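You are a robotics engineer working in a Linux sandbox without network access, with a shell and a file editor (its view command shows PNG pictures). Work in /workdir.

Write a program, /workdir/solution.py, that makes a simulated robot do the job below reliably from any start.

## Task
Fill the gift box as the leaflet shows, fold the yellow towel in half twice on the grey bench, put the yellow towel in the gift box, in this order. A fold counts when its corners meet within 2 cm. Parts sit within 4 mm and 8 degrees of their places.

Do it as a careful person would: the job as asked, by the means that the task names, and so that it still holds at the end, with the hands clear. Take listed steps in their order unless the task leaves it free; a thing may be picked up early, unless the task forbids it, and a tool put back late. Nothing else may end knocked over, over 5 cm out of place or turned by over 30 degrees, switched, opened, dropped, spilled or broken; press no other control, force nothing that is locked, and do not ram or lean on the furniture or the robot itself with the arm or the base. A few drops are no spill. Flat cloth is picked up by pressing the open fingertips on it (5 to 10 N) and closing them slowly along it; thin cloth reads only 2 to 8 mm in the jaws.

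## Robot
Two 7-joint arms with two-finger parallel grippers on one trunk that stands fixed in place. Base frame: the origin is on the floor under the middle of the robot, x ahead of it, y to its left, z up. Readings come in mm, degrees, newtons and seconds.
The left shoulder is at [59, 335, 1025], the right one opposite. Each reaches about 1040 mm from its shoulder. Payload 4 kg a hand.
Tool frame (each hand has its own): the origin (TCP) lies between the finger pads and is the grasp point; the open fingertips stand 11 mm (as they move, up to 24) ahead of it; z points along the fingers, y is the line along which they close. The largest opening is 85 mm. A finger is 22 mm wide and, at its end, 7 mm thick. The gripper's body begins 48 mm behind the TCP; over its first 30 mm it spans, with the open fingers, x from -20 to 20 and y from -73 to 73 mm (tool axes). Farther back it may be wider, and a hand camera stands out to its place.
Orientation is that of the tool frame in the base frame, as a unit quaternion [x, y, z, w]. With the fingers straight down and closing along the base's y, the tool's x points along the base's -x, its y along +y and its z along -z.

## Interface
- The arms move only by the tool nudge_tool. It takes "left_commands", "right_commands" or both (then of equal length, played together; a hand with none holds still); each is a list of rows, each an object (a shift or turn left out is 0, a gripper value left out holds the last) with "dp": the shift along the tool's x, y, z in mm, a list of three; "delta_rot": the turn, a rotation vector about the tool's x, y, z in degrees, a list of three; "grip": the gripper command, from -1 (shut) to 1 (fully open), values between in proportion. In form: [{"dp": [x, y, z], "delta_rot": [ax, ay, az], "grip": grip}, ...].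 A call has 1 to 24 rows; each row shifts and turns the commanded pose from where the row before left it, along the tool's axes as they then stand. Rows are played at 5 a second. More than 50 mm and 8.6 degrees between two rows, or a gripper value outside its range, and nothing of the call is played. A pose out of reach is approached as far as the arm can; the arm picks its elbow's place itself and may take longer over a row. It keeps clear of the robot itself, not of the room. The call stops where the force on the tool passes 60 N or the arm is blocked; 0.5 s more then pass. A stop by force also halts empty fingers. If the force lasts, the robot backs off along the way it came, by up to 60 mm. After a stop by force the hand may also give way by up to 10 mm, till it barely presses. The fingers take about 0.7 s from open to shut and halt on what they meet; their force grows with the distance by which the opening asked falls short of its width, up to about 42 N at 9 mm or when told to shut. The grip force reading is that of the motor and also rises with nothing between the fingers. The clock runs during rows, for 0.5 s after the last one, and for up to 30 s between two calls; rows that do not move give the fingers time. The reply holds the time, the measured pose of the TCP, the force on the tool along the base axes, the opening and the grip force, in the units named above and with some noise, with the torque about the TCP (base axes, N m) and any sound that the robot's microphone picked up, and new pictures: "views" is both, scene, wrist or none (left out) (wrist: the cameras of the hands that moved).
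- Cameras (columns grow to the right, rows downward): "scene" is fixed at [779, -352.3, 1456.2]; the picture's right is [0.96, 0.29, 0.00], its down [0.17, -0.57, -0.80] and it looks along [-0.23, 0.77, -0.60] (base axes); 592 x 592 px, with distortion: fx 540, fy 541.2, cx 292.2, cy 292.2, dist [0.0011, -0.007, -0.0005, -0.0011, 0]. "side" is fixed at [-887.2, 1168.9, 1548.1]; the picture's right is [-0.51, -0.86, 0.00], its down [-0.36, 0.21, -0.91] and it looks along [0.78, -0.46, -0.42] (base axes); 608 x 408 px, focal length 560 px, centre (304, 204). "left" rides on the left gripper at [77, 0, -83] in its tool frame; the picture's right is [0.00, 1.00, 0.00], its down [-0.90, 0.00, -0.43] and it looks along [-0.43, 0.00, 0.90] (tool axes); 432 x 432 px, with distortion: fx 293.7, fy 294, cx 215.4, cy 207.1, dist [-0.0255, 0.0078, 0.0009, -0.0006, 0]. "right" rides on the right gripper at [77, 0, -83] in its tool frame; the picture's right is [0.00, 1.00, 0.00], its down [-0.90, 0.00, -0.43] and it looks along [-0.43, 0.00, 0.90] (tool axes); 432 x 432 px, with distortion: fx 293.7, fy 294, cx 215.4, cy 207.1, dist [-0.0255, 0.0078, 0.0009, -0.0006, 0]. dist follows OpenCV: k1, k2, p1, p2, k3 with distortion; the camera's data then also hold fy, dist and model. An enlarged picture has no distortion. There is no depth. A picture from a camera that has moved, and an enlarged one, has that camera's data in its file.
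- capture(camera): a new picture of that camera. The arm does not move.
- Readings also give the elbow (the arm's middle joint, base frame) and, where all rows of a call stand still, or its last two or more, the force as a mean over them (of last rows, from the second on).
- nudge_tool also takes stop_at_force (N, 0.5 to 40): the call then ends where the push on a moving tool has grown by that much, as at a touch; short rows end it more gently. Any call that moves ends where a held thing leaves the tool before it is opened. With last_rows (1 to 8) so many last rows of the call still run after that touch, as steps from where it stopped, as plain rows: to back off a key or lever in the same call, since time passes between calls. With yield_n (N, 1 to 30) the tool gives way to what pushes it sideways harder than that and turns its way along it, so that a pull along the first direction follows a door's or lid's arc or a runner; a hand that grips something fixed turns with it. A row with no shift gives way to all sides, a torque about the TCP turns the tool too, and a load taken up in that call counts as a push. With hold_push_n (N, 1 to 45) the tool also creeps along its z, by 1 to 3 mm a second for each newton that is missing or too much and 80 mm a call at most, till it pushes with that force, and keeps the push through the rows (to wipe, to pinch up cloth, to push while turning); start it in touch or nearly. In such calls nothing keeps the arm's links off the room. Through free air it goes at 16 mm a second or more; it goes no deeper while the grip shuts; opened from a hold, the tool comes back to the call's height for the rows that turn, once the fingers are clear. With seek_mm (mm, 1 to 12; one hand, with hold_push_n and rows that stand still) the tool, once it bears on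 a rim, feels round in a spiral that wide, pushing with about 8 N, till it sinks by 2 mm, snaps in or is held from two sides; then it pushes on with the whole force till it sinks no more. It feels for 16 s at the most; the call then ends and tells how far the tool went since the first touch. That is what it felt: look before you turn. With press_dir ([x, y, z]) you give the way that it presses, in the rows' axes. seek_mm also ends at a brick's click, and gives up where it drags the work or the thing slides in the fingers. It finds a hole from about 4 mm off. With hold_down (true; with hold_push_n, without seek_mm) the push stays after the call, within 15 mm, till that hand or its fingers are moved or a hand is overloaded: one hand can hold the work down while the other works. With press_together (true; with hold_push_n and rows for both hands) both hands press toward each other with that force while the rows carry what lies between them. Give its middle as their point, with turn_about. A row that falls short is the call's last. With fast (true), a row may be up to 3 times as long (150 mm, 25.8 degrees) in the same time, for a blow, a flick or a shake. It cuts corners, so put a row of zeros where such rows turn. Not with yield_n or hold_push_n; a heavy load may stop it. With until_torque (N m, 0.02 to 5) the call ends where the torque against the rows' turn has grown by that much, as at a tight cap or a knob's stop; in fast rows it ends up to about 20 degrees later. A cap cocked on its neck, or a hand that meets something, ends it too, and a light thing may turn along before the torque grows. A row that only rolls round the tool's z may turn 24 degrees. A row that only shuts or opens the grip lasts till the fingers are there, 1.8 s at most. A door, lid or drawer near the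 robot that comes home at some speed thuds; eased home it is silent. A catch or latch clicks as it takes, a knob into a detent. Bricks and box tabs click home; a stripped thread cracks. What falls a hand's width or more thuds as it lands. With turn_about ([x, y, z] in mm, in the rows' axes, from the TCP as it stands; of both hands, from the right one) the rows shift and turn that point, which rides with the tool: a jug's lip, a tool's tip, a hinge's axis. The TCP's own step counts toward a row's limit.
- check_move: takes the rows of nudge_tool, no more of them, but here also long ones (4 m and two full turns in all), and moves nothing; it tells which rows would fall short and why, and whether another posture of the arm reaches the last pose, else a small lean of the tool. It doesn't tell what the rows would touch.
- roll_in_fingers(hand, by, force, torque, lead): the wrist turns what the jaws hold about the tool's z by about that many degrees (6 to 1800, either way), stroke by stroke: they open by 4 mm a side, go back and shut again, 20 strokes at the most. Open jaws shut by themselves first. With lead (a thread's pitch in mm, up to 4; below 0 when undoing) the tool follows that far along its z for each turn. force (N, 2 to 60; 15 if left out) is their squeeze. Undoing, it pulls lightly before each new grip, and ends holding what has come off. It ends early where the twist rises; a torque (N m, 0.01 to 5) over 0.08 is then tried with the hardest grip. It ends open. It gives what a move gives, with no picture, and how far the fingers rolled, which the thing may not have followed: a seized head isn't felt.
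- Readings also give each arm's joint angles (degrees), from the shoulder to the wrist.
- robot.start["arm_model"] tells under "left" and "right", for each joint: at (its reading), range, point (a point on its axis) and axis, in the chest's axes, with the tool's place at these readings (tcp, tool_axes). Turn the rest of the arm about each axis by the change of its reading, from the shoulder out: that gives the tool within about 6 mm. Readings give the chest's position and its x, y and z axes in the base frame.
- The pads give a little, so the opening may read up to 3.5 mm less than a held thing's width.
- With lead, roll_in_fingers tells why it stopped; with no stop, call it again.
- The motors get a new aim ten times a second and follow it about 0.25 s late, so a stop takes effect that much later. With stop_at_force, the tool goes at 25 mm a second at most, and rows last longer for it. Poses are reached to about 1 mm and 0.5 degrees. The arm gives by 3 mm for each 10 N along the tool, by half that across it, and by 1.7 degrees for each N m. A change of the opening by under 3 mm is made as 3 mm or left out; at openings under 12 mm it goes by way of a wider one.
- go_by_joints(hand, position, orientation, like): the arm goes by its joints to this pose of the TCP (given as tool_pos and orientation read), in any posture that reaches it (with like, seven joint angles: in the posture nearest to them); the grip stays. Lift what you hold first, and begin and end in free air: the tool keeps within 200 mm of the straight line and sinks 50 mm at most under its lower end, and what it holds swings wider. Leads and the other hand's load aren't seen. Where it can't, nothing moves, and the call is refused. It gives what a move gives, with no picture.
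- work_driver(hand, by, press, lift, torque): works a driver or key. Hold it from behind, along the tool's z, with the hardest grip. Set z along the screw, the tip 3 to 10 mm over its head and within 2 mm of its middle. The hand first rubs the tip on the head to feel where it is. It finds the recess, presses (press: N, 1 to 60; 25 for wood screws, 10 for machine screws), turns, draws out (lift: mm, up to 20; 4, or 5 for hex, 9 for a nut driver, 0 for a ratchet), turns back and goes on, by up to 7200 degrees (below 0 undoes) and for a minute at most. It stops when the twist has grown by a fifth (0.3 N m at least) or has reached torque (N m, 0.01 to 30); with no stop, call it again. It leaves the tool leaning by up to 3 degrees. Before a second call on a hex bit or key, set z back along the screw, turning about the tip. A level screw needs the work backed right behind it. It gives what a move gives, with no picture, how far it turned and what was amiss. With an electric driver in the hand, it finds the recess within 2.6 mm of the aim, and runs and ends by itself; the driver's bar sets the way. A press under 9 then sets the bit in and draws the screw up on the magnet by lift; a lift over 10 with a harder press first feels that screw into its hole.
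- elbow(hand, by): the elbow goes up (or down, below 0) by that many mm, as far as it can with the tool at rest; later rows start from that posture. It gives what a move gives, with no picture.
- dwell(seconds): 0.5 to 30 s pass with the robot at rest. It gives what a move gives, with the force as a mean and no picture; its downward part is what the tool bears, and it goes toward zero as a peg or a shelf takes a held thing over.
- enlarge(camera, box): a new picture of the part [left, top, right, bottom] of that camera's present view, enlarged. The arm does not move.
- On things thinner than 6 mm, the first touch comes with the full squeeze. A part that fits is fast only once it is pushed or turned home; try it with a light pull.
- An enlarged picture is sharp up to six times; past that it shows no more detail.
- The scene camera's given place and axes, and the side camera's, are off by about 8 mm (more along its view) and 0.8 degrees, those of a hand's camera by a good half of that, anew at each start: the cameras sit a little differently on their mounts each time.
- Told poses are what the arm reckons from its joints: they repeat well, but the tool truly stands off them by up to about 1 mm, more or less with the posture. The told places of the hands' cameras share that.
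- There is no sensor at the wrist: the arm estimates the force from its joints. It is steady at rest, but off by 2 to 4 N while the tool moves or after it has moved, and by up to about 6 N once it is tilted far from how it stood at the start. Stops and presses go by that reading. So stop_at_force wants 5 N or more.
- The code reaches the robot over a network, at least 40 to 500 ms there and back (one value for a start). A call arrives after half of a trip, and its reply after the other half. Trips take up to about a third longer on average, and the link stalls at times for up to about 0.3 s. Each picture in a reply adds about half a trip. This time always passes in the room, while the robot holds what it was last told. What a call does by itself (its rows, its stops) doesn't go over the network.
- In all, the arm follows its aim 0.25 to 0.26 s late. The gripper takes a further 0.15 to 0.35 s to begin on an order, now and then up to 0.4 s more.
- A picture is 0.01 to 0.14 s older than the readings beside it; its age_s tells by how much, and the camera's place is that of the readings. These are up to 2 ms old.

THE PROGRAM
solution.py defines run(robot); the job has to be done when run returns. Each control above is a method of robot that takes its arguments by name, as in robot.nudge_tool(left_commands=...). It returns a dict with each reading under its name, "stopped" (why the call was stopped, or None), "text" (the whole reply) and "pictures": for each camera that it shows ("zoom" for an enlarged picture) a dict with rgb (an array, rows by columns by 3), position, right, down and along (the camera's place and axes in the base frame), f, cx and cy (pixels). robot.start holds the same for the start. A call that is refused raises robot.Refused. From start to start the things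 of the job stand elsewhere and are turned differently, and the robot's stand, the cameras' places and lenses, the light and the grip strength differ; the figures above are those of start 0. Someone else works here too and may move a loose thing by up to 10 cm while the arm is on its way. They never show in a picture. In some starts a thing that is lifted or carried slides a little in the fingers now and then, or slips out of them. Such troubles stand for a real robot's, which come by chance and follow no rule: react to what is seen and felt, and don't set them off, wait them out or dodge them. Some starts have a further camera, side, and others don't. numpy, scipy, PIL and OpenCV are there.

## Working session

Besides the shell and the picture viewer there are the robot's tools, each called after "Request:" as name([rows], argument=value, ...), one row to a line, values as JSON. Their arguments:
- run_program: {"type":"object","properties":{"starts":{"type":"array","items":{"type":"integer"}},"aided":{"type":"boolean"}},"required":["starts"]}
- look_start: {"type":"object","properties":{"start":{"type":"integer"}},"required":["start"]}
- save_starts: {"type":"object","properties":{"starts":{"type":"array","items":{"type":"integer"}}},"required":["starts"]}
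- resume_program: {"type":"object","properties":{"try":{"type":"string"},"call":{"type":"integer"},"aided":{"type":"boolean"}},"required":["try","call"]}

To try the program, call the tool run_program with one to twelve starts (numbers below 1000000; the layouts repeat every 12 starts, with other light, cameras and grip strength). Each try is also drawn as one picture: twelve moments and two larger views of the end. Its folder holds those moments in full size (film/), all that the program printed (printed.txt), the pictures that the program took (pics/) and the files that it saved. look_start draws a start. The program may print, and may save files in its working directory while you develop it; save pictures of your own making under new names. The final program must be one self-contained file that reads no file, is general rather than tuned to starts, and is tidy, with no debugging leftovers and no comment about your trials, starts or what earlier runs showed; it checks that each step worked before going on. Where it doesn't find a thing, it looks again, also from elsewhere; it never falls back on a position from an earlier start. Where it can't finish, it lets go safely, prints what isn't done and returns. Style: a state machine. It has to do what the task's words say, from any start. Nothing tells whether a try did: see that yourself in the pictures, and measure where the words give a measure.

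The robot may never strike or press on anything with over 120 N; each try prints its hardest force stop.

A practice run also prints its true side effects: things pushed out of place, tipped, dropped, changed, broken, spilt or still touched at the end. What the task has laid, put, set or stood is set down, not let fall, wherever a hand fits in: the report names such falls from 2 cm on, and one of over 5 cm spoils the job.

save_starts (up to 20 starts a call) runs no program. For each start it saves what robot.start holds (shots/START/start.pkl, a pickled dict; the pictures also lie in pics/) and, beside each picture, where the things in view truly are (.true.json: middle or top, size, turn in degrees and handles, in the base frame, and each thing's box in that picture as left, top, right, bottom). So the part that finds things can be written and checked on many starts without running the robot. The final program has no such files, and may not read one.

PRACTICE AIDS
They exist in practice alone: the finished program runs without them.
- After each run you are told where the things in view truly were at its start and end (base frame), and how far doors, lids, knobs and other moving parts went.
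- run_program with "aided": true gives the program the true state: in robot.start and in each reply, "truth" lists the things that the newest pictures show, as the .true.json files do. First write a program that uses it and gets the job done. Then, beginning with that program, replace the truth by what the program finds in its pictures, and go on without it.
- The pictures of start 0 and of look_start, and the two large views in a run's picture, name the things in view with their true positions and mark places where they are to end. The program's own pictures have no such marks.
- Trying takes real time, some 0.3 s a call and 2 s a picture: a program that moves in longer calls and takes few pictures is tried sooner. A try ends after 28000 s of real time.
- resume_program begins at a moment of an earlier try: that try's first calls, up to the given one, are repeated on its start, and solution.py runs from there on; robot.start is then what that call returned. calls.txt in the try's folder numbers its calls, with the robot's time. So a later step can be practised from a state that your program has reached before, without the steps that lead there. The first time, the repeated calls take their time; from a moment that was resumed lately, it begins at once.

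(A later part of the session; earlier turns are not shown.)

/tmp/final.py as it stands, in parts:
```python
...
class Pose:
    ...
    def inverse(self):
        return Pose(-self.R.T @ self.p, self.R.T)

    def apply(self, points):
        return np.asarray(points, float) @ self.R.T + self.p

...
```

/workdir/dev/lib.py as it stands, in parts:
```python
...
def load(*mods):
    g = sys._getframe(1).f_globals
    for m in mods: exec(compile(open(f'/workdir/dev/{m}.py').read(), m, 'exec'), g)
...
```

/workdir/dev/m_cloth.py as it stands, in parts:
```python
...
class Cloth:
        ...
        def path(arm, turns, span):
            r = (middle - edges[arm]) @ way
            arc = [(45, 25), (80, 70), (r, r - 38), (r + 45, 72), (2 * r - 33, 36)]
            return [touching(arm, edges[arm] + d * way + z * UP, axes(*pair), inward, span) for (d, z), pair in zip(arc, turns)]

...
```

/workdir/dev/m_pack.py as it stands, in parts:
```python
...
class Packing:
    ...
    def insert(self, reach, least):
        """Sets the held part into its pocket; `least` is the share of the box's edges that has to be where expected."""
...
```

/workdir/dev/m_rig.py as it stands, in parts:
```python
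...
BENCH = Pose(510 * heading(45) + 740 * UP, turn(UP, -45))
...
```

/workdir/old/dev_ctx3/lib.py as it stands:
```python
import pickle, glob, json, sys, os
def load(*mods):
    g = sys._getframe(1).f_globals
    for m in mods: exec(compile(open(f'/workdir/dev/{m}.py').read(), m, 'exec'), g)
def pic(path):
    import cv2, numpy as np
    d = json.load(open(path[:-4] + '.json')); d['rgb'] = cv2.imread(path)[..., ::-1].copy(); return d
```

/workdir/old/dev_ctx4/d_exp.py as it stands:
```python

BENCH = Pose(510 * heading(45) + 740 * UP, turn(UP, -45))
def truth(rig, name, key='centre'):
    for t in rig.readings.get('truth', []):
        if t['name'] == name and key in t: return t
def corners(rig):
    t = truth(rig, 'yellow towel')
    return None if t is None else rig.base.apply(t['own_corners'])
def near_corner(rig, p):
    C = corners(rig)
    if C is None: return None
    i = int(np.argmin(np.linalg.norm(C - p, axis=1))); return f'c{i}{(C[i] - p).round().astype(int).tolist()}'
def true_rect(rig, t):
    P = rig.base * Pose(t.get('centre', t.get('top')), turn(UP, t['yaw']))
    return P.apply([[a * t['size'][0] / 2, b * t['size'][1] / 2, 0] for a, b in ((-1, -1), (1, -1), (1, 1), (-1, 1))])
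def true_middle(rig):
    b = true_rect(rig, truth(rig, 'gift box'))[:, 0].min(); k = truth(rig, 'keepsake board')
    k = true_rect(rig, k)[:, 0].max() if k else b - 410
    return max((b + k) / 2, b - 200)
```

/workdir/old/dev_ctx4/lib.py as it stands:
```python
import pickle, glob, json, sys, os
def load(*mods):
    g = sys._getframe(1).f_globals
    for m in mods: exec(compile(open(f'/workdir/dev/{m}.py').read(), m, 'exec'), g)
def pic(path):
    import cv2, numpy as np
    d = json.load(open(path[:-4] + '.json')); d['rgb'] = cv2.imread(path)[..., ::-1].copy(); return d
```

```bash
cd /workdir/dev; cat m_rig.py; cat m_out.py
```

```text
# ---------------------------------------------------------------- cameras

class View:
    """One picture, freed of its distortion, with its camera; an enlarged one knows the whole picture it is part of."""

    def __init__(self, picture, camera, base, mount, tool=None, whole=None, opening=85.0):
        self.camera, self.mount, self.whole, self.opening, self.cache = camera, mount, whole, opening, {}
        axes = np.column_stack([picture["right"], picture["down"], picture["along"]])
        self.told = base * Pose(picture["position"], Rotation.from_matrix(axes).as_matrix())
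        self.tool = Pose(tool.p, self.told.R @ HAND_CAMERA.R.T) if tool else None
        if tool:
            self.told = self.tool * HAND_CAMERA
        self.f = np.array([picture["f"], picture.get("fy", picture["f"])], float)
        self.c = np.array([picture["cx"], picture["cy"]], float)
        self.rgb = np.ascontiguousarray(picture["rgb"])
        self.size = np.array(self.rgb.shape[1::-1])
        if np.any(picture.get("dist", 0)):
            K = np.array([[self.f[0], 0, self.c[0]], [0, self.f[1], self.c[1]], [0, 0, 1]])
            maps = cv2.initUndistortRectifyMap(K, np.array(picture["dist"], float), None, K, self.rgb.shape[1::-1], cv2.CV_32FC1)
            self.rgb = cv2.remap(self.rgb, *maps, cv2.INTER_CUBIC, borderMode=cv2.BORDER_REPLICATE)

    @property
    def pose(self):
        return self.told * Pose(self.mount[:3], from_rotvec(self.mount[3:]))

    def project(self, points, pose=None):
        q = (pose or self.pose).local(points)
        return q[..., :2] / np.maximum(q[..., 2:], 1.0) * self.f + self.c

    def rays(self, pixels):
        n = (np.asarray(pixels, float) - self.c) / self.f
        return unit(np.concatenate([n, np.ones(n.shape[:-1] + (1,))], axis=-1) @ self.pose.R.T)

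    def on_level(self, pixels, z):
        rays, eye = self.rays(pixels), self.pose.p
        return eye + rays * ((z - eye[2]) / np.minimum(rays[..., 2], -1e-3))[..., None]

    def inside(self, pixels, margin=0.0):
        return ((pixels >= margin) & (pixels <= self.size - 1 - margin)).all(axis=-1)

    def pixels_per_mm(self, point):
        return self.f[0] / max(self.pose.local(point)[2], 1.0)


# ---------------------------------------------------------------- the robot

class Trouble(Exception):
    """A step did not work; the message says what was seen or felt."""


class Blocked(Trouble):
    """An arm did not get where it was to go."""


class Arm:
    def __init__(self, rig, name):
        self.rig, self.name = rig, name
        self.kin = Kinematics(rig.robot.start["arm_model"][name], rig.base * Pose(rig.readings["chest position"]))
        self.opening = 85.0

    def read(self, what):
        return np.array(self.rig.readings[f"{self.name}_{what}"], float)

    @property
    def pose(self):
        return self.rig.base * Pose(self.read("tool_pos"), Rotation.from_quat(self.read("orientation")).as_matrix())

    def misses(self, pose):
        return norm(self.pose.p - pose.p) > 22 or turn_between(self.pose.R, pose.R) > 6

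    @property
    def joints(self):
        return self.read("joint angles")

    @property
    def width(self):
        return float(self.read("width"))

    @property  #D
    def force(self):  #D
        return self.rig.base.R @ self.read("force")  #D


class Rig:
    """The robot's controls in the bench's frame: x along its front edge, y away from the robot, z up from its top."""

    def __init__(self, robot, bench):
        self.robot, self.readings, self.base = robot, dict(robot.start), bench.inverse()
        self.left, self.right = Arm(self, "left"), Arm(self, "right")
        self.mounts = {name: np.zeros(6) for name in ("left", "right", "scene", "side")}
        self.lenses = {name: View(p, name, self.base, self.mounts[name]) for name, p in robot.start["pictures"].items()}

    def call(self, control, **arguments):
        reply = getattr(self.robot, control)(**arguments)
        self.readings.update(reply)
        return reply

    def rows(self, paths, speed, spin):
        """Rows that take each arm through its poses, all arms in step; also the pose after each row."""
        rows, poses = {arm: [] for arm in paths}, {arm: [arm.pose] for arm in paths}
        for goals in zip(*paths.values()):
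            legs = {arm: (poses[arm][-1], goal) for arm, goal in zip(paths, goals)}
            count = max(max(norm(b.p - a.p) * 5 / speed, turn_between(a.R, b.R) * 5 / spin) for a, b in legs.values())
            count = max(1, math.ceil(count - 1e-6))
            for arm, (a, b) in legs.items():
                for i in range(count):
                    poses[arm].append(a.towards(b, (i + 1) / count) if i + 1 < count else b)
                    step = poses[arm][-2].inverse() * poses[arm][-1]
                    rows[arm].append({"dp": step.p.tolist(), "delta_rot": np.degrees(to_rotvec(step.R)).tolist()})
        return rows, poses

    def move(self, paths, speed=240.0, spin=41.0, opening=None, **options):
        """Moves the arms along straight legs ({arm: [poses]}, mm/s, deg/s); returns why it stopped, or None.

        Where the hands come very near each other they creep, and stop at a touch."""
        rows, poses = self.rows(paths, speed, spin)
        if opening is not None:
            for arm in paths:
                rows[arm][0]["grip"], arm.opening = grip_command(opening), opening
        total = len(next(iter(rows.values())))
        gaps = [hands_gap(*pair) for pair in zip(*(poses.get(arm, [arm.pose] * (total + 1)) for arm in (self.left, self.right)))]
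        size = 2 if min(gaps[1:]) < 10 else math.ceil(total / math.ceil(total / 24))
        if size == 2 and total > 2: note('NEARHANDS', np.round(gaps).astype(int).tolist())  #D
        for i in range(0, total, size):
            guard = {"stop_at_force": 12} if min(gaps[i + 1:i + size + 1]) < 10 else {}
            reply = self.call("nudge_tool", **{f"{a.name}_commands": rows[a][i:i + size] for a in paths}, **{**guard, **options})
            due = {arm: poses[arm][min(i + size, total)] for arm in paths}
            if not reply["stopped"] and any(arm.misses(due[arm]) for arm in paths):
                self.call("dwell", seconds=1.0)
            if reply["stopped"] or any(arm.misses(due[arm]) for arm in paths):
                return reply["stopped"] or "fell short"
        return None

    def go(self, paths, **options):
        """A move that has to come to its end."""
        why = self.move(paths, **options)
        if why:
            raise Blocked(f"a move was cut short ({why})")

    def reaches(self, arm, poses):
        """Whether the arm can follow these poses from where it is, by the robot's own check."""
        reply = self.robot.check_move(**{f"{arm.name}_commands": self.rows({arm: poses}, np.inf, np.inf)[0][arm]})
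        note('REACHES', reply["text"][:200])  #D
        return "fall short" not in reply["text"]

    def swing(self, arm, pose, like):
        """Goes to a pose in free air by the joints; tells whether there was a way."""
        told = self.base.inverse() * pose
        try:
            why = self.call("go_by_joints", hand=arm.name, position=told.p.tolist(),
                            orientation=Rotation.from_matrix(told.R).as_quat().tolist(), like=[float(a) for a in like])["stopped"]
        except self.robot.Refused:
            return False
        if why:
            raise Blocked(f"the {arm.name} arm was stopped on its way ({why})")
        return True

    def travel(self, arm, goal, then=(), opening=None):
        """Goes through free air to the goal, in a posture from which the poses after it can be followed."""
        kin, ahead = arm.kin, densely([goal, *then])
        best = kin.follow(ahead, arm.joints)
        if best is None:
            raise Trouble(f"the {arm.name} arm cannot reach the place")
        for way in ways_between(arm.pose, goal):
            run = kin.follow(densely([arm.pose, *way]) + ahead[1:], arm.joints, bound=True)
            if run and np.abs(run[1][-1] - best[1][-1]).max() < 60:
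                if not self.move({arm: way}, opening=opening):
                    return
                break
        high = kin.follow(densely([aloft(goal), goal]) + ahead[1:], arm.joints)
        entry, posture = (aloft(goal), high[1][0]) if high else (goal, best[1][0])
        if arm.pose.p[2] < SAFE_HEIGHT - 5:
            self.move({arm: [aloft(arm.pose)]})
        detour = kin.stations(arm.joints, posture, SAFE_HEIGHT + 40)
        while not self.swing(arm, entry, posture):
            if not any(self.swing(arm, kin.tool(station), station) for station in detour):
                raise Blocked(f"the {arm.name} arm finds no way to the place")
        self.go({arm: [goal]}, opening=opening)

    def grip(self, arms, *openings, **options):
        """Sets the fingers to each of the openings in turn."""
        rows = [{"grip": grip_command(mm)} for mm in openings]
        for arm in arms:
            arm.opening = openings[-1]
        return self.call("nudge_tool", **{f"{arm.name}_commands": rows for arm in arms}, **options)["stopped"]

    def view(self, picture, camera, whole=None):
        arm = getattr(self, camera, None)
        return View(picture, camera, self.base, self.mounts[camera], arm and arm.pose, whole, arm and arm.width)

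    def look(self, camera, steady=False):
        """A new picture; with `steady` the arm first comes fully to rest."""
        if steady:
            self.call("dwell", seconds=0.5)
        self.lenses[camera] = self.view(self.call("capture", camera=camera)["pictures"][camera], camera)
        return self.lenses[camera]

    def look_at(self, camera, point, radius):
        """An enlarged picture of the ball with this centre and radius, within the camera's last picture."""
        whole = self.lenses[camera]
        side = float(np.clip(2 * radius * whole.pixels_per_mm(point), whole.size.min() / 6, whole.size.min()))
        corner = np.clip(whole.project(point) - side / 2, 0, whole.size - side)
        picture = self.call("enlarge", camera=camera, box=[int(v) for v in (*corner, *(corner + side))])["pictures"]["zoom"]
        return self.view(picture, camera, whole)


BENCH = Pose(510 * heading(45) + 740 * UP, turn(UP, -45))
HAND_CAMERA = Pose([76.8, 0.0, -83.0], frame([-0.4305, 0.0, 0.9026], [0.0, 1.0, 0.0]))
SAFE_HEIGHT = 230.0


def aloft(pose):
    """The pose drawn back and up to where the arm may swing freely."""
    way = unit(UP - pose.R[:, 2])
    return pose.shifted(way * max(0.0, SAFE_HEIGHT - pose.p[2]) / way[2])


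def ways_between(a, b):
    """Ways through free air: straight, if the hand stays high enough so, and aloft, rolling either way round."""
    rim = [[x, y * side, z] for x, y, z in ((0, 45, 24), (102, 18, -78), (82, 47, -166), (0, 73, -60), (-56, 21, -86)) for side in (-1, 1)]
    lows = [pose.apply(rim)[:, 2].min() for pose in densely([a, b])]
    if min(lows) > min(lows[0], lows[-1], 110) - 12:
        yield [b]
    high_a, high_b = aloft(a), aloft(b)
    swing = unit(np.cross(a.R[:, 2], b.R[:, 2])) * math.radians(angle_between(a.R[:, 2], b.R[:, 2]))
    roll = azimuth((from_rotvec(swing) @ a.R).T @ b.R[:, 0])
    for roll in (roll, roll - math.copysign(360, roll)):
        yield [*(Pose(high_a.p + t * (high_b.p - high_a.p), from_rotvec(t * swing) @ a.R @ turn(UP, t * roll)) for t in np.linspace(0, 1, 5)), b]


def viewpoint(arm, target, side, tilt, distance):
    """The pose from which the hand's camera, on that side and tilted outward, has the target above the fingers."""
    about = np.cross(level(target - arm.kin.shoulder), UP)
    for lean in sorted(range(-70, 71, 2), key=abs):
        R = turn(about, lean) @ tool_down(side, -tilt)
        pose = Pose(target - R @ HAND_CAMERA.apply(distance * unit([0, -0.15, 1])), R)
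        if 300 < arm.kin.span(pose) < 695:
            return pose
    raise Trouble(f"the {arm.name} arm cannot get a view of the place")


def densely(poses):
    """The path through the poses, in steps that the arm's postures can be followed along."""
    path = [poses[0]]
    for a, b in zip(poses, poses[1:]):
        count = math.ceil(max(norm(b.p - a.p) / 70, turn_between(a.R, b.R) / 18, 0.5))
        path += [a.towards(b, (i + 1) / count) for i in range(count)]
    return path


def grip_command(mm):
    return float(np.clip(mm / 42.5 - 1, -1, 1))


# ---------------------------------------------------------------- seeing the towel

SHORT, LONG = 280.0, 420.0


def towel_mask(view, board):
    """The towel's pixels. Pale ones count too, but not before the wooden board, if its pose is given."""
    r, g, b = np.moveaxis(balanced(view), 2, 0)
    depth, hue = (g - b) / (g + 15), (g - b) / np.maximum(r - b, 1.0)
    sure = (depth > 0.5) & (hue > 0.55) & (hue < 1.4)
    likely = sure | ((depth > 0.2) & (hue > 0.68) & (hue < 1.4))
    likely |= (depth > 0.17) & (hue > 0.55) & (hue < 1.4) & (ndimage.distance_transform_edt(~ndimage.binary_opening(likely)) < 6)
    if board:
        x, y, _ = np.moveaxis(board.local(view.on_level(np.moveaxis(np.indices(view.size), 0, 2).swapaxes(0, 1), 15.0)), 2, 0)
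        likely &= (depth > 0.42) | (np.abs(x) > 78) | (np.abs(y) > 155)
    labels, _ = ndimage.label(cv2.morphologyEx(likely.astype(np.uint8), cv2.MORPH_OPEN, np.ones((3, 3))))
    votes = np.bincount(labels[sure & (labels > 0)], minlength=2)
    if votes.max() < 60:
        raise Trouble("the towel is not in view")
    return ndimage.binary_fill_holes(labels == votes.argmax())


def contour(mask):
    return max(cv2.findContours(mask.astype(np.uint8), cv2.RETR_EXTERNAL, cv2.CHAIN_APPROX_NONE)[0], key=len)[:, 0].astype(float)


def resample(points, step):
    closed = np.vstack([points, points[:1]])
    s = np.concatenate([[0], np.cumsum(np.linalg.norm(np.diff(closed, axis=0), axis=1))])
    t = np.arange(0, s[-1], step)
    return np.column_stack([np.interp(t, s, closed[:, i]) for i in range(points.shape[1])])


def outline(view, z, board=None):
    points = view.on_level(ndimage.gaussian_filter1d(contour(towel_mask(view, board)), 1.2, axis=0, mode="wrap"), z)
    if cv2.contourArea(points[:, :2].astype(np.float32), oriented=True) < 0:
        points = points[::-1]
    return resample(points, 2.0)


class Tip:
    """A convex corner of an outline, with the two edges that leave it."""

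    def __init__(self, ring, i):
        self.edges, self.runs, self.paths, middles, self.bend = [], [], [], [], 0.0
        for way in (1, -1):
            path = ring[(i + way * np.arange(min(170, len(ring) // 2))) % len(ring)]
            near = path[3:17]
            d = np.linalg.svd(near - near.mean(axis=0))[2][0]
            d = d * np.sign(d @ (near[-1] - near[0]))
            self.bend = max(self.bend, np.abs((near - near.mean(axis=0)) @ np.cross(UP, d)).max())
            n = 17
            while n < len(path):
                chord = unit(path[n] - path[3])
                if np.abs((path[3:n] - path[3]) @ np.cross(UP, chord)).max() > 2.0 + 0.05 * n:
                    break
                n += 1
            self.edges.append(d), self.runs.append(2.0 * max(n - 3, 10)), self.paths.append(path), middles.append(near.mean(axis=0))
        self.angle = angle_between(*self.edges)
        t = np.linalg.lstsq(np.column_stack([self.edges[0], -self.edges[1]]), middles[1] - middles[0], rcond=None)[0]
        self.p = middles[0] + t[0] * self.edges[0]
        self.blunt = norm(self.p - ring[i])
        if self.blunt > 5:
            self.p = ring[i]
        self.inward = unit(unit(self.paths[0][14] - self.p) + unit(self.paths[1][14] - self.p))
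        self.flaw = abs(self.angle - 90) / 12 + max(0, self.blunt - 2.5) / 2 + max(0, self.bend - 0.8) / 1.0

    def squareness(self):
        """The way the first edge runs, if the corner is square: from the straight parts of both edges."""
        ways = []
        for path, run, square in zip(self.paths, self.runs, (0, -90)):
            line = path[4:int(min(run, 130) / 2)]
            way = np.linalg.svd(line - line.mean(axis=0))[2][0]
            ways.append(heading(azimuth(way * (way @ (line[-1] - line[0]))) + square) * len(line) ** 3)
        return unit(sum(ways))


def tips(ring):
    ahead, behind = unit(np.roll(ring, -8, axis=0) - ring), unit(ring - np.roll(ring, 8, axis=0))
    bend = np.degrees(np.arctan2(np.cross(behind, ahead)[:, 2], (behind * ahead).sum(axis=1)))
    peaks = np.flatnonzero((bend == ndimage.maximum_filter1d(bend, 13, mode="wrap")) & (bend > 45))
    return [Tip(ring, i) for i in peaks]


def near_end(ring):
    """The tips at the left and the right end of the side of the outline that faces the robot."""
    front = [t for t in tips(ring) if t.p[1] < ring[:, 1].min() + 110]
    if not front:
        return None, None
    return min(front, key=lambda t: 0.7 * t.p[1] + t.p[0]), min(front, key=lambda t: 0.7 * t.p[1] - t.p[0])


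def near_hem(ring):
    """The ends of a whole short hem that lies flat, in one layer, and faces the robot; None if there is none."""
    a, b = near_end(ring)
    if a is None or cv2.contourArea(ring[:, :2].astype(np.float32)) < 0.55 * SHORT * LONG or not SHORT - 20 < norm(b.p - a.p) < SHORT + 25:
        return None
    hem = Pose(a.p, turn(UP, azimuth(b.p - a.p)))
    x, y, _ = hem.local(ring).T
    front = (x > 20) & (x < SHORT - 20) & (y < 50)
    sides = [(y > 15) & (y < 80) & (np.abs(x - end) < 60) for end in (0, SHORT)]
    if min(side.sum() for side in sides) < 15 or np.ptp(y[front]) > 14 or max(np.ptp(x[side]) for side in sides) > 20:
        return None
    slope, start = np.polyfit(x[front], y[front], 1)
    ends = [np.median(x[side & (y < 45)]) for side in sides]
    return [hem.apply([end, start + slope * end, 0]) for end in ends] if abs(ends[1] - ends[0] - SHORT) < 14 else None


class Oblong:
    """The rectangle that fits an outline: its frame at the near left corner, its size, and how well it is filled."""

    def __init__(self, ring):
        flat = ring[:, :2].astype(np.float32)
        R = turn(UP, (cv2.minAreaRect(flat)[2] + 45) % 90 - 45)
        for _ in range(2):
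            local = ring @ R
            low, high = local.min(axis=0), local.max(axis=0)
            inner = (local > low + 0.12 * (high - low)) & (local < high - 0.12 * (high - low))
            lower = local < (low + high) / 2
            sides = [[local[inner[:, 1 - i] & (lower[:, i] == first)] for first in (True, False)] for i in (0, 1)]
            slopes = [np.polyfit(side[:, 1 - i], side[:, i], 1)[0] * (1 if i else -1) for i in (0, 1) for side in sides[i]]
            R, fitted = R @ turn(UP, math.degrees(np.median(slopes))), R
        low, high = ([np.median(sides[i][k][:, i]) for i in (0, 1)] for k in (0, 1))
        self.frame, self.size = Pose(fitted @ [*low, 0.0], fitted), np.subtract(high, low)
        self.overall = np.ptp(local[:, :2], axis=0)
        self.fill = cv2.contourArea(flat) / self.overall.prod()

    def measures(self, size, longer, slack=14.0):
        """Whether it is a neat stack of this size, with no layer standing out by more than `slack`.

        Hems that miss each other make it longer, by half as much; `longer` is how much of that may be."""
        note('OBLONG', self.frame.p, azimuth(self.frame.R[:, 0]), self.size, self.overall, f'{self.fill:.3f}')  #D
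        return np.abs(self.size - size).max() < 10 and self.size[1] < size[1] + longer and (self.overall - size).max() < slack and self.fill > 0.88


def bounding_corner(ring, frame, ways):
    """The corner of the box round the outline's layers, at the end that these signs of the frame's x and y point to."""
    local = (frame.local(ring) * [*ways, 1])[:, :2]
    near = local[np.abs(local - local[local.sum(axis=1).argmax()]).max(axis=1) < 32]
    return frame.apply([*(np.percentile(near, 92, axis=0) * ways), 0.0])
```

```bash
cd /workdir/dev; cat lg lo; cat t_fold6.py; cat d_exp.py | head -120; ls /workdir/runs 2>/dev/null | tail -15; ls /workdir
```

```text
#!/bin/bash
r=$1; shift; cd /workdir
for d in $(ls -d runs/${r}_*); do echo == $d; grep -v '  \. \|^  File\|^    \|^$\|^Traceback' $d/log.txt | grep "${1:-.}" | sed 's/\.0\b//g; s/, /,/g' | cut -c1-${2:-170}; done
#!/bin/bash
# lo RUNDIR from to [width] [drop-pattern]: notes of one try between two call numbers
awk -v a=$2 -v b=$3 '{n=substr($1,2)+0} n>=a && n<=b' /workdir/runs/$1/log.txt | grep -v '  \. \|stops so far\|STATE' | grep -v "${5:-zzzz}" | sed 's/\.0\b//g; s/, /,/g' | cut -c1-${4:-170}
from t_fold import *
import pickle
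I=lambda x:str(np.round(x).astype(int).tolist()).replace(' ','')
for F in folds(sys.argv[1]):
    t=C(F['TOOK'][0]); up=list(np.argsort(t[:,1])[:2]); up.sort(key=lambda i:t[i,0]); low=[{0:1,1:0,2:3,3:2}[i] for i in up]
    log=pickle.load(open(glob.glob('/workdir/runs/*'+F['run'])[0]+'/log.pkl','rb')); c=int(F['LOW'][0].split()[0][1:]); r=log[c][2]
    s=F['run'][-10:]+f" w{r['left_width']},{r['right_width']}"
    for l in F['HEM'][-4:]:
        e=l[l.index('[['):]; e=np.array(eval(e[:e.index(']]')+2])); s+=f" y{I(C(l)[low,1])} e{I(e[:,1]-C(l)[low,1])}"
    lo=C(F['LOW'][0]); g=C(F['GAP1'][0])
    print(s,'| low',I(lo[low,1]),'end',I(g[low,1]),'ex',I(e[:,0]-g[low,0]),'z',I(lo[up,2]),'gap',I((g[up]-g[low])[:,1]))

def truth(rig, name, key='centre'):
    for t in rig.readings.get('truth', []):
        if t['name'] == name and key in t: return t
def corners(rig):
    t = truth(rig, 'yellow towel')
    return None if t is None or 'own_corners' not in t else rig.base.apply(t['own_corners'])
def near_corner(rig, p):
    C = corners(rig)
    if C is None: return None
    i = int(np.argmin(np.linalg.norm(C - p, axis=1))); return f'c{i}{(C[i] - p).round().astype(int).tolist()}'
def true_rect(rig, t):
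    P = rig.base * Pose(t.get('centre', t.get('top')), turn(UP, t['yaw']))
    return P.apply([[a * t['size'][0] / 2, b * t['size'][1] / 2, 0] for a, b in ((-1, -1), (1, -1), (1, 1), (-1, 1))])
def true_bounds(rig):
    c = true_rect(rig, truth(rig, 'gift box')); e = np.vstack([np.linspace(c[i], c[i - 1], 60) for i in range(4)]); b = e[e[:, 1] < 270, 0].min(); k = truth(rig, 'keepsake board')
    k = true_rect(rig, k)[:, 0].max() if k else b - 410
    return k, b
def true_error(rig, part, pose):
    for t in rig.readings.get('truth', []):
        if t['name'].startswith(part.colour) and 'centre' in t:
            return f"err{(pose.p - rig.base.apply(t['centre'])).round(1).tolist()} tilt {angle_between(pose.R[:, 2], UP):.1f}/{t['tilt']}".replace(', ', ',')
def cs(rig):
    C = corners(rig)
    return '' if C is None else str(np.round(C).astype(int).tolist()).replace(' ', '')
def gaps(rig, folds):
    C = corners(rig)
    if C is None: return ''
    pairs = ((0, 1), (3, 2)) + (((0, 3), (1, 2), (0, 2), (1, 3)) if folds == 2 else ())
    return f"worst {max(norm((C[i] - C[j])[:2]) for i, j in pairs):.0f} {cs(rig)}"
048_start89
048_start91
048_start95
049_start108
049_start109
049_start110
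049_start111
049_start112
049_start113
049_start114
049_start115
049_start116
049_start117
049_start118
049_start119
__pycache__
dev
old
pics
runs
shots
solution.py
start0
v
```

```bash
cd /workdir/dev; python3 t_fold6.py '049_*' 2>&1 | cut -c1-220; ./lg 049 'GAP1\|GAP2\|GAP3\|EDGES' 170 | head -70
```

```text
9_start108 w3.1,4.0 y[49,63] e[-4,-4] y[47,65] e[-3,-4] y[47,65] e[-3,-2] y[39,66] e[-3,-2] | low [17,66] end [17,66] ex [-8,-1] z [42,20] gap [8,3]
9_start109 w3.2,4.0 y[32,51] e[1,-1] y[32,51] e[0,-2] y[32,51] e[0,0] y[32,51] e[0,0] | low [31,51] end [31,51] ex [3,5] z [35,27] gap [-2,-4]
9_start110 w4.0,2.3 y[51,37] e[-8,-8] y[51,37] e[-4,-5] y[51,37] e[-4,0] y[51,37] e[-3,0] | low [51,37] end [50,37] ex [0,4] z [24,40] gap [-3,-10]
9_start111 w4.0,4.3 y[53,52] e[-5,-4] y[53,52] e[-4,-5] y[53,52] e[-3,0] y[48,53] e[-2,-1] | low [36,52] end [34,52] ex [-4,0] z [25,15] gap [4,2]
9_start112 w4.0,2.9 y[53,49] e[-6,-2] y[53,49] e[-4,0] y[53,49] e[-4,-1] y[53,49] e[-4,-1] | low [52,49] end [51,49] ex [-1,3] z [24,16] gap [-3,-5]
9_start113 w3.9,3.9 y[45,49] e[-1,2] y[45,49] e[-1,1] y[45,49] e[0,-1] y[45,49] e[0,0] | low [43,49] end [43,49] ex [0,5] z [24,21] gap [-6,-4]
9_start115 w4.1,4.1 y[49,56] e[-4,-4] y[49,56] e[-3,-4] y[49,56] e[-3,0] y[47,56] e[-2,0] | low [39,56] end [39,56] ex [-2,0] z [22,23] gap [5,4]
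9_start116 w6.0,4.1 y[58,51] e[-1,-4] y[58,51] e[-2,-4] y[58,51] e[-2,0] y[57,51] e[-2,0] | low [56,50] end [56,50] ex [-1,3] z [28,26] gap [-12,-13]
9_start117 w4.3,4.0 y[44,45] e[-6,-6] y[44,45] e[-5,-4] y[44,45] e[-4,-1] y[42,45] e[-3,0] | low [34,44] end [32,44] ex [-2,1] z [25,23] gap [1,-1]
9_start118 w4.1,4.1 y[50,56] e[-5,-2] y[50,56] e[-3,-2] y[50,56] e[-2,0] y[49,56] e[-2,-1] | low [42,56] end [41,56] ex [-3,0] z [23,21] gap [4,1]
9_start119 w4.0,4.0 y[45,52] e[-4,-1] y[45,52] e[-3,1] y[45,52] e[-2,-1] y[44,52] e[-2,-1] | low [37,51] end [37,51] ex [-2,1] z [24,23] gap [2,0]
== runs/049_start108
[488 824.7] GAP1 worst 16 [[-122,17,3],[-136,25,14],[134,69,9],[149,66,9]]
[491 830] EDGES [-137.9,12,0] [150.2,63.9,0] [114,271.5,0] [[-122,17,3],[-136,25,14],[134,69,9],[149,66,9]]
[500 850.3] GAP2 worst 28 [[-122,15,3],[-136,22,13],[-119,18,15],[-109,19,22]]
[523 899.3] GAP3 worst 28 [[255,330,7],[274,339,19],[262,322,21],[259,316,27]] [[-67,-112,3],[-80,-95,15],[-60,-103,17],[-54,-105,23]]
== runs/049_start109
[507 848.8] GAP1 worst 9 [[-36,31,3],[-40,29,12],[233,47,9],[242,51,5]]
[510 853.9] EDGES [-42.5,29.1,0] [241.1,46.7,0] [230.9,257.6,0] [[-36,31,3],[-40,29,12],[233,47,9],[242,51,5]]
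[519 874] GAP2 worst 14 [[-42,29,3],[-45,26,10],[-53,25,15],[-40,29,26]]
[542 920.3] GAP3 worst 14 [[415,69,7],[411,69,15],[403,74,19],[417,73,28]] [[-57,-107,4],[-61,-107,12],[-69,-102,16],[-55,-103,25]]
== runs/049_start110
[443 718.4] GAP1 worst 14 [[120,37,3],[110,27,12],[-161,47,8],[-156,50,3]]
[446 724.4] EDGES [-167.1,44.9,0] [117.9,25.8,0] [135.2,239.1,0] [[120,37,3],[110,27,12],[-161,47,8],[-156,50,3]]
[455 747.6] GAP2 worst 20 [[-161,52,30],[-179,44,16],[-178,49,7],[-172,52,3]]
[478 795.4] GAP3 worst 17 [[219,95,31],[204,88,20],[204,90,10],[215,83,7]] [[-57,-98,27],[-72,-107,16],[-71,-105,6],[-60,-111,3]]
== runs/049_start111
[384 565.6] GAP1 worst 13 [[127,54,9],[139,52,4],[-137,34,3],[-148,38,7]]
[387 570.8] EDGES [-149.9,35.2,0] [138.5,50.6,0] [127.6,261,0] [[127,54,9],[139,52,4],[-137,34,3],[-148,38,7]]
[396 592.7] GAP2 worst 13 [[-152,34,16],[-141,32,31],[-143,32,3],[-154,36,7]]
[419 642.1] GAP3 worst 20 [[340,348,19],[327,339,29],[323,346,7],[342,351,11]] [[-72,-100,14],[-59,-108,24],[-63,-114,2],[-76,-99,6]]
== runs/049_start112
[366 552] GAP1 worst 11 [[79,49,5],[69,44,7],[-204,48,7],[-197,51,3]]
[369 557.3] EDGES [-207.9,44.4,0] [79,43.7,0] [82.6,254.5,0] [[79,49,5],[69,44,7],[-204,48,7],[-197,51,3]]
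[378 578.1] GAP2 worst 15 [[-215,44,28],[-230,42,18],[-230,48,7],[-223,51,3]]
[401 625.3] GAP3 worst 18 [[136,267,28],[134,283,23],[136,285,10],[129,268,7]] [[-61,-104,24],[-76,-102,19],[-78,-99,6],[-64,-111,3]]
== runs/049_start113
[560 906.6] GAP1 worst 10 [[-110,43,3],[-116,37,8],[156,45,8],[165,49,3]]
[563 911.9] EDGES [-119.8,36,0] [165.7,44.4,0] [162.5,255.4,0] [[-110,43,3],[-116,37,8],[156,45,8],[165,49,3]]
[572 930.8] GAP2 worst 14 [[-127,41,3],[-134,37,8],[-133,32,15],[-120,34,27]]
[595 975.5] GAP3 worst 14 [[276,90,7],[269,90,12],[271,88,19],[284,90,31]] [[-69,-103,3],[-75,-101,8],[-74,-104,15],[-61,-103,27]]
== runs/049_start114
== runs/049_start115
[457 761.4] GAP1 worst 14 [[181,60,9],[194,56,3],[-84,39,3],[-91,44,6]]
[460 766.6] EDGES [-94,39.3,0] [192.6,56.2,0] [182.6,267,0] [[181,60,9],[194,56,3],[-84,39,3],[-91,44,6]]
[469 788] GAP2 worst 18 [[-106,36,16],[-93,34,33],[-98,42,3],[-105,47,7]]
== runs/049_start116
[718 1020.7] GAP1 worst 18 [[117,37,4],[130,50,3],[-146,56,3],[-147,44,3]]
[721 1025.8] EDGES [-155.8,49.3,0] [126.1,37.5,0] [135.4,249.5,0] [[117,37,4],[130,50,3],[-146,56,3],[-147,44,3]]
[730 1046.6] GAP2 worst 22 [[-161,42,15],[-146,58,29],[-161,60,3],[-163,47,4]]
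[753 1094.5] GAP3 worst 19 [[320,101,19],[334,114,30],[324,112,7],[320,102,11]] [[-72,-107,15],[-59,-94,26],[-68,-95,3],[-72,-105,7]]
== runs/049_start117
[432 678.5] GAP1 worst 13 [[136,43,9],[148,44,3],[-129,32,3],[-137,33,8]]
[435 683.6] EDGES [-141.2,29.5,0] [147.2,39.7,0] [141,251.2,0] [[136,43,9],[148,44,3],[-129,32,3],[-137,33,8]]
[444 704.6] GAP2 worst 19 [[-152,31,17],[-137,30,33],[-134,35,3],[-141,36,9]]
[467 756.6] GAP3 worst 17 [[225,176,16],[235,166,30],[238,165,7],[234,175,12]] [[-70,-97,12],[-56,-101,26],[-53,-100,3],[-61,-93,8]]
== runs/049_start118
[606 1058.8] GAP1 worst 13 [[204,57,9],[217,56,3],[-60,41,3],[-69,45,5]]
[609 1064.8] EDGES [-71.3,38.4,0] [217.4,55.4,0] [207.1,264.8,0] [[204,57,9],[217,56,3],[-60,41,3],[-69,45,5]]
[618 1086.4] GAP2 worst 25 [[-64,36,17],[-45,39,28],[-61,36,3],[-71,40,5]]
== runs/049_start119
[363 594] GAP1 worst 12 [[153,51,9],[165,51,3],[-112,37,3],[-120,39,7]]
[366 600.9] EDGES [-122.2,35.5,0] [165.9,49.3,0] [155.9,259.5,0] [[153,51,9],[165,51,3],[-112,37,3],[-120,39,7]]
[375 622.4] GAP2 worst 14 [[-132,33,16],[-117,33,33],[-122,37,3],[-131,38,7]]
[398 677.2] GAP3 worst 16 [[337,110,19],[348,100,30],[349,104,7],[341,114,11]] [[-76,-101,15],[-62,-107,26],[-63,-103,3],[-74,-96,7]]
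```

```bash
cd /workdir/dev; ./lo 049_start115 470 500 200
```

```text
[472 793.2] OBLONG [-110.5,31,0] 3.2 [145.7,216.1] [149.2,220.8] 0.949
[480 806.2] OBLONG [73.2,-39.6,0] 1.3 [145.3,222.4] [150.8,228.8] 0.931
[483 810.6] OBLONG [70,-38.7,0] -0.5 [148.5,223.6] [153.3,233.5] 0.906
[487 821.4] PINCH left w 10.7 [144,72,15] lean 0.3 c3[-64,-80,-8] 60
[491 831.5] TIPS (-56,109 f2.1 d344 c3[23,11,53]) (-19,95 f1.4 d310 c3[-14,25,53])
[493 833.9] TROUBLE take_ends the towel is not in view
```

```bash
cd /workdir/dev; cat t_v.py | head -40; python3 - <<'E'
import pickle,numpy as np,sys
sys.path.insert(0,'.')
from lib import *
log=pickle.load(open('/workdir/runs/049_start115/log.pkl','rb'))
for c in range(469,484):
    n,a,r=log[c][:3]
    t=[t for t in r.get('truth',[]) if t['name']=='yellow towel']
    print(c,n,(BENCH.inverse().apply(t[0]['own_corners']).round().astype(int).tolist() if t and 'own_corners' in t[0] else ''), r.get('left_force'))
E
./lg 049 OBLONG 120 | awk '/==/ {printf "\n%s ", $2; next} {printf "%s%s ", $(NF-2), $(NF-1)}'
```

```text
from lib import *
load('m_geo','m_kin','m_rig','d_exp','m_col','m_out','m_box','m_part','m_hand'); from mont import mont
ims=[]
for a in sys.argv[3:]:
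    run,ks=a.split(':'); V=replay(run)
    for k in ks.split(','):
        v=V[max(i for i in V if i<=int(k))]; im=v.rgb[...,::-1].copy(); cv2.putText(im,f'{run[-2:]}:{k}',(3,20),0,.7,(0,255,255),2); ims.append(im)
mont(ims,'/workdir/v/a.png',int(sys.argv[1]),int(sys.argv[2]))

runs/049_start108 [289.1,209.5][294.9,213.3] [144.4,214.2][151.6,218.1] [144.8,220][155,224.7] [144.7,213.7][154.7,217.1] 
runs/049_start109 [280.4,208.2][287.8,212.2] [146.5,209.4][150,213.6] [146.3,214.3][152.6,218.1] [144.3,211.4][147.1,214.6] 
runs/049_start110 [282.1,209.8][289.6,216.3] [146.2,211.7][148,216.5] [146.1,216.6][148.7,218.5] [146.4,213][149.1,218] 
runs/049_start111 [285.6,209.2][291.1,212] [143.9,213.5][147.6,216.6] [144.5,217.5][150,220.9] [147.7,216.4][153,218.8] 
runs/049_start112 [282.8,208.8][290.1,212.8] [143.7,211.8][145.8,214.6] [144,216.5][148.8,220.6] [148,210.9][149.8,216.4] 
runs/049_start113 [282.8,207.8][288.9,213.5] [143.5,211.4][146.6,216.4] [143.1,216.4][147.4,220.4] [145.9,209.2][149.6,211.3] 
runs/049_start114 
runs/049_start115 [284.3,209.6][290,212.3] [145.7,216.1][149.2,220.8] [145.3,222.4][150.8,228.8] [148.5,223.6][153.3,233.5] 
runs/049_start116 [279.7,209.6][286.7,215.3] [142.2,208.1][145.1,216.7] [142.1,212.6][147.7,217.2] [140.9,211.3][144.3,214.9] 
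runs/049_start117 [283.2,208.9][291,212.2] [146.5,213.8][152.3,218.4] [148.4,219.6][154.7,223] [144.9,212.4][149.8,216.7] 
runs/049_start118 [284.4,208.3][293.5,211.1] [145.8,209.8][151.4,212.9] 
runs/049_start119 [284.2,208.2][289.3,211.7] [146.1,212.1][150,216.5] [145.5,217.9][151.5,220.9] [146.4,213.7][150,217.8] Traceback (most recent call last):
  File "<stdin>", line 8, in <module>
NameError: name 'BENCH' is not defined
```

```bash
cd /workdir/dev; cat t_top.py; cat lib.py | head -70
```

```text
from lib import *
import re
load('m_geo','m_kin','m_rig','d_exp','m_col','m_out','m_box','m_part','m_hand'); from mont import mont
ims=[]; base=BENCH.inverse()
for run in sys.argv[2:]:
    txt=open(f'/workdir/runs/{run}/log.txt').read(); V=replay(run); log=pickle.load(open(f'/workdir/runs/{run}/log.pkl','rb'))
    for m in re.finditer(r'\[(\d+) [\d.]+\] GAP2 worst (\d+)',txt):
        k=min(i for i in V if i>int(m[1])); v=V[k]
        t=[t for t in log[k][2]['truth'] if t['name']=='yellow towel'][0]; C=base.apply(t['own_corners'])
        c=v.project(C.mean(0)+[25,25,0]); s=6; r=36
        M=np.array([[s,0,s*(r-c[0])],[0,s,s*(r-c[1])]]); im=cv2.warpAffine(v.rgb[...,::-1].copy(),M,(2*r*s,2*r*s),flags=cv2.INTER_CUBIC)
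        for p in v.project(C): cv2.circle(im,tuple(((p-c+r)*s).astype(int).tolist()),3,(0,0,255),-1)
        cv2.putText(im,f'{run[-3:]}:{k} g{m[2]}',(3,20),0,.7,(255,0,0),2); ims.append(im)
mont(ims,'/workdir/v/a.png',int(sys.argv[1]),432)
import pickle, glob, json, sys, os
def load(*mods):
    g = sys._getframe(1).f_globals
    for m in mods: exec(compile(open(f'/workdir/dev/{m}.py').read(), m, 'exec'), g)
def pic(path):
    import cv2, numpy as np
    d = json.load(open(path[:-4] + '.json')); d['rgb'] = cv2.imread(path)[..., ::-1].copy(); return d
def views(run, cam=None):
    """(call number, picture dict, reply) of each captured picture of a run"""
    d = glob.glob(f'/workdir/runs/{run}')[0]; log = pickle.load(open(d + '/log.pkl', 'rb'))
    acc = {}
    for i, (n, k, r) in enumerate(log): acc = {**acc, **r}; log[i] = (n, k, acc)
    caps = [(i, c, r) for i, (n, k, r) in enumerate(log) if i for c in r['pictures']]
    fs = sorted(glob.glob(d + '/pics/*.png'), key=lambda f: int(os.path.basename(f).split('_')[0]))[-len(caps):]
    return {i: (pic(f), r) for f, (i, c, r) in zip(fs, caps) if cam in (None, c)}
def wrist(V, k, m, cam='left'):
    g = sys._getframe(1).f_globals; base = g['BENCH'].inverse(); p, r = V[k]
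    return g['View'](p, cam, base, m, base * g['Pose'](r[cam + '_tool_pos'], g['Rotation'].from_quat(r[cam + '_orientation']).as_matrix()))
def things(s):
    T = {}
    for f in sorted(glob.glob(f'/workdir/shots/{s}/pics/*.true.json')):
        for t in json.load(open(f))['things']:
            if 'centre' in t: T[t['name'].split()[0]] = t
    return T
def data30(s):
    """overview, calibration, survey views, zooms {name: [views]} of run 030"""
    import numpy as np
    g = sys._getframe(1).f_globals; base = g['BENCH'].inverse(); m = np.zeros(6)
    V = views(f'030_start{s}'); names = [l.split()[3] for l in open(f'/workdir/runs/030_start{s}/log.txt') if 'ZOOM' in l]; full, zooms = [], {}
    for k in sorted(V):
        p, r = V[k]; T = base * g['Pose'](r['left_tool_pos'], g['Rotation'].from_quat(r['left_orientation']).as_matrix())
        if p['f'] < 300: full.append(g['View'](p, 'left', base, m, T))
        else: zooms.setdefault(names.pop(0), []).append(g['View'](p, 'left', base, m, T, full[-1]))
    return full[:2], full[2:7], full[7:], zooms
def replay(run):
    """{call: View} of a run's left/right pictures, with the calibrated mount taken from the log"""
    import numpy as np, re
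    g = sys._getframe(1).f_globals; base = g['BENCH'].inverse(); m = np.zeros(6); out = {}; whole = {}
    for l in open(f'/workdir/runs/{run}/log.txt'):
        if 'CALIB' in l: a, b = re.findall(r'\[([^\[\]]*)\]', l)[-2:]; m[:3] = eval(a); m[3:] = np.radians(eval(b)) / 10
    for l in open(f'/workdir/runs/{run}/log.txt'):
        if 'MOUNTED' in l: m[:] = eval(l[l.index('MOUNTED') + 8:])
    log = pickle.load(open(f'/workdir/runs/{run}/log.pkl', 'rb'))
    for k, (p, r) in views(run).items():
        cam = log[k][1].get('camera'); hand = cam in ('left', 'right')
        T = base * g['Pose'](r[cam + '_tool_pos'], g['Rotation'].from_quat(r[cam + '_orientation']).as_matrix()) if hand else None
        out[k] = g['View'](p, cam, base, m if cam == 'left' else np.zeros(6), T, whole.get(cam) if log[k][0] == 'enlarge' else None, r[cam + '_width'] if hand else None)
        out[k].truth = {t['name'].split()[0]: t for t in r.get('truth', []) if 'centre' in t}
        if log[k][0] != 'enlarge': whole[cam] = out[k]
    return out

def recal(V):
    """recalibrates the mount of a replay with the present box model"""
    g = sys._getframe(1).f_globals; base = g['BENCH'].inverse(); cal = [V[k] for k in sorted(V) if k <= 19][-5:]; t = cal[-1].truth['gift']
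    return g['fit_box'](cal, g['Pose'](g['at_height'](base.apply(t['centre']), 0), g['turn'](g['UP'], t['yaw'] + 45.)), lambda v, b: v.inside(v.project(b.apply(g['EDGE_POINTS'])), 6) & ~g['sample'](g['behind_fingers'](v).astype('f'), v.project(b.apply(g['EDGE_POINTS']))[None])[0].astype(bool), True, (6., 3., 1.5, 1.))[0]
```

```bash
cd /workdir/dev; python3 t_top.py 4 049_start108 049_start109 049_start110 049_start111 049_start112 049_start113 049_start115 049_start116 049_start117 049_start118 049_start119 2>&1 | tail -3
```

```text
(no output)
```

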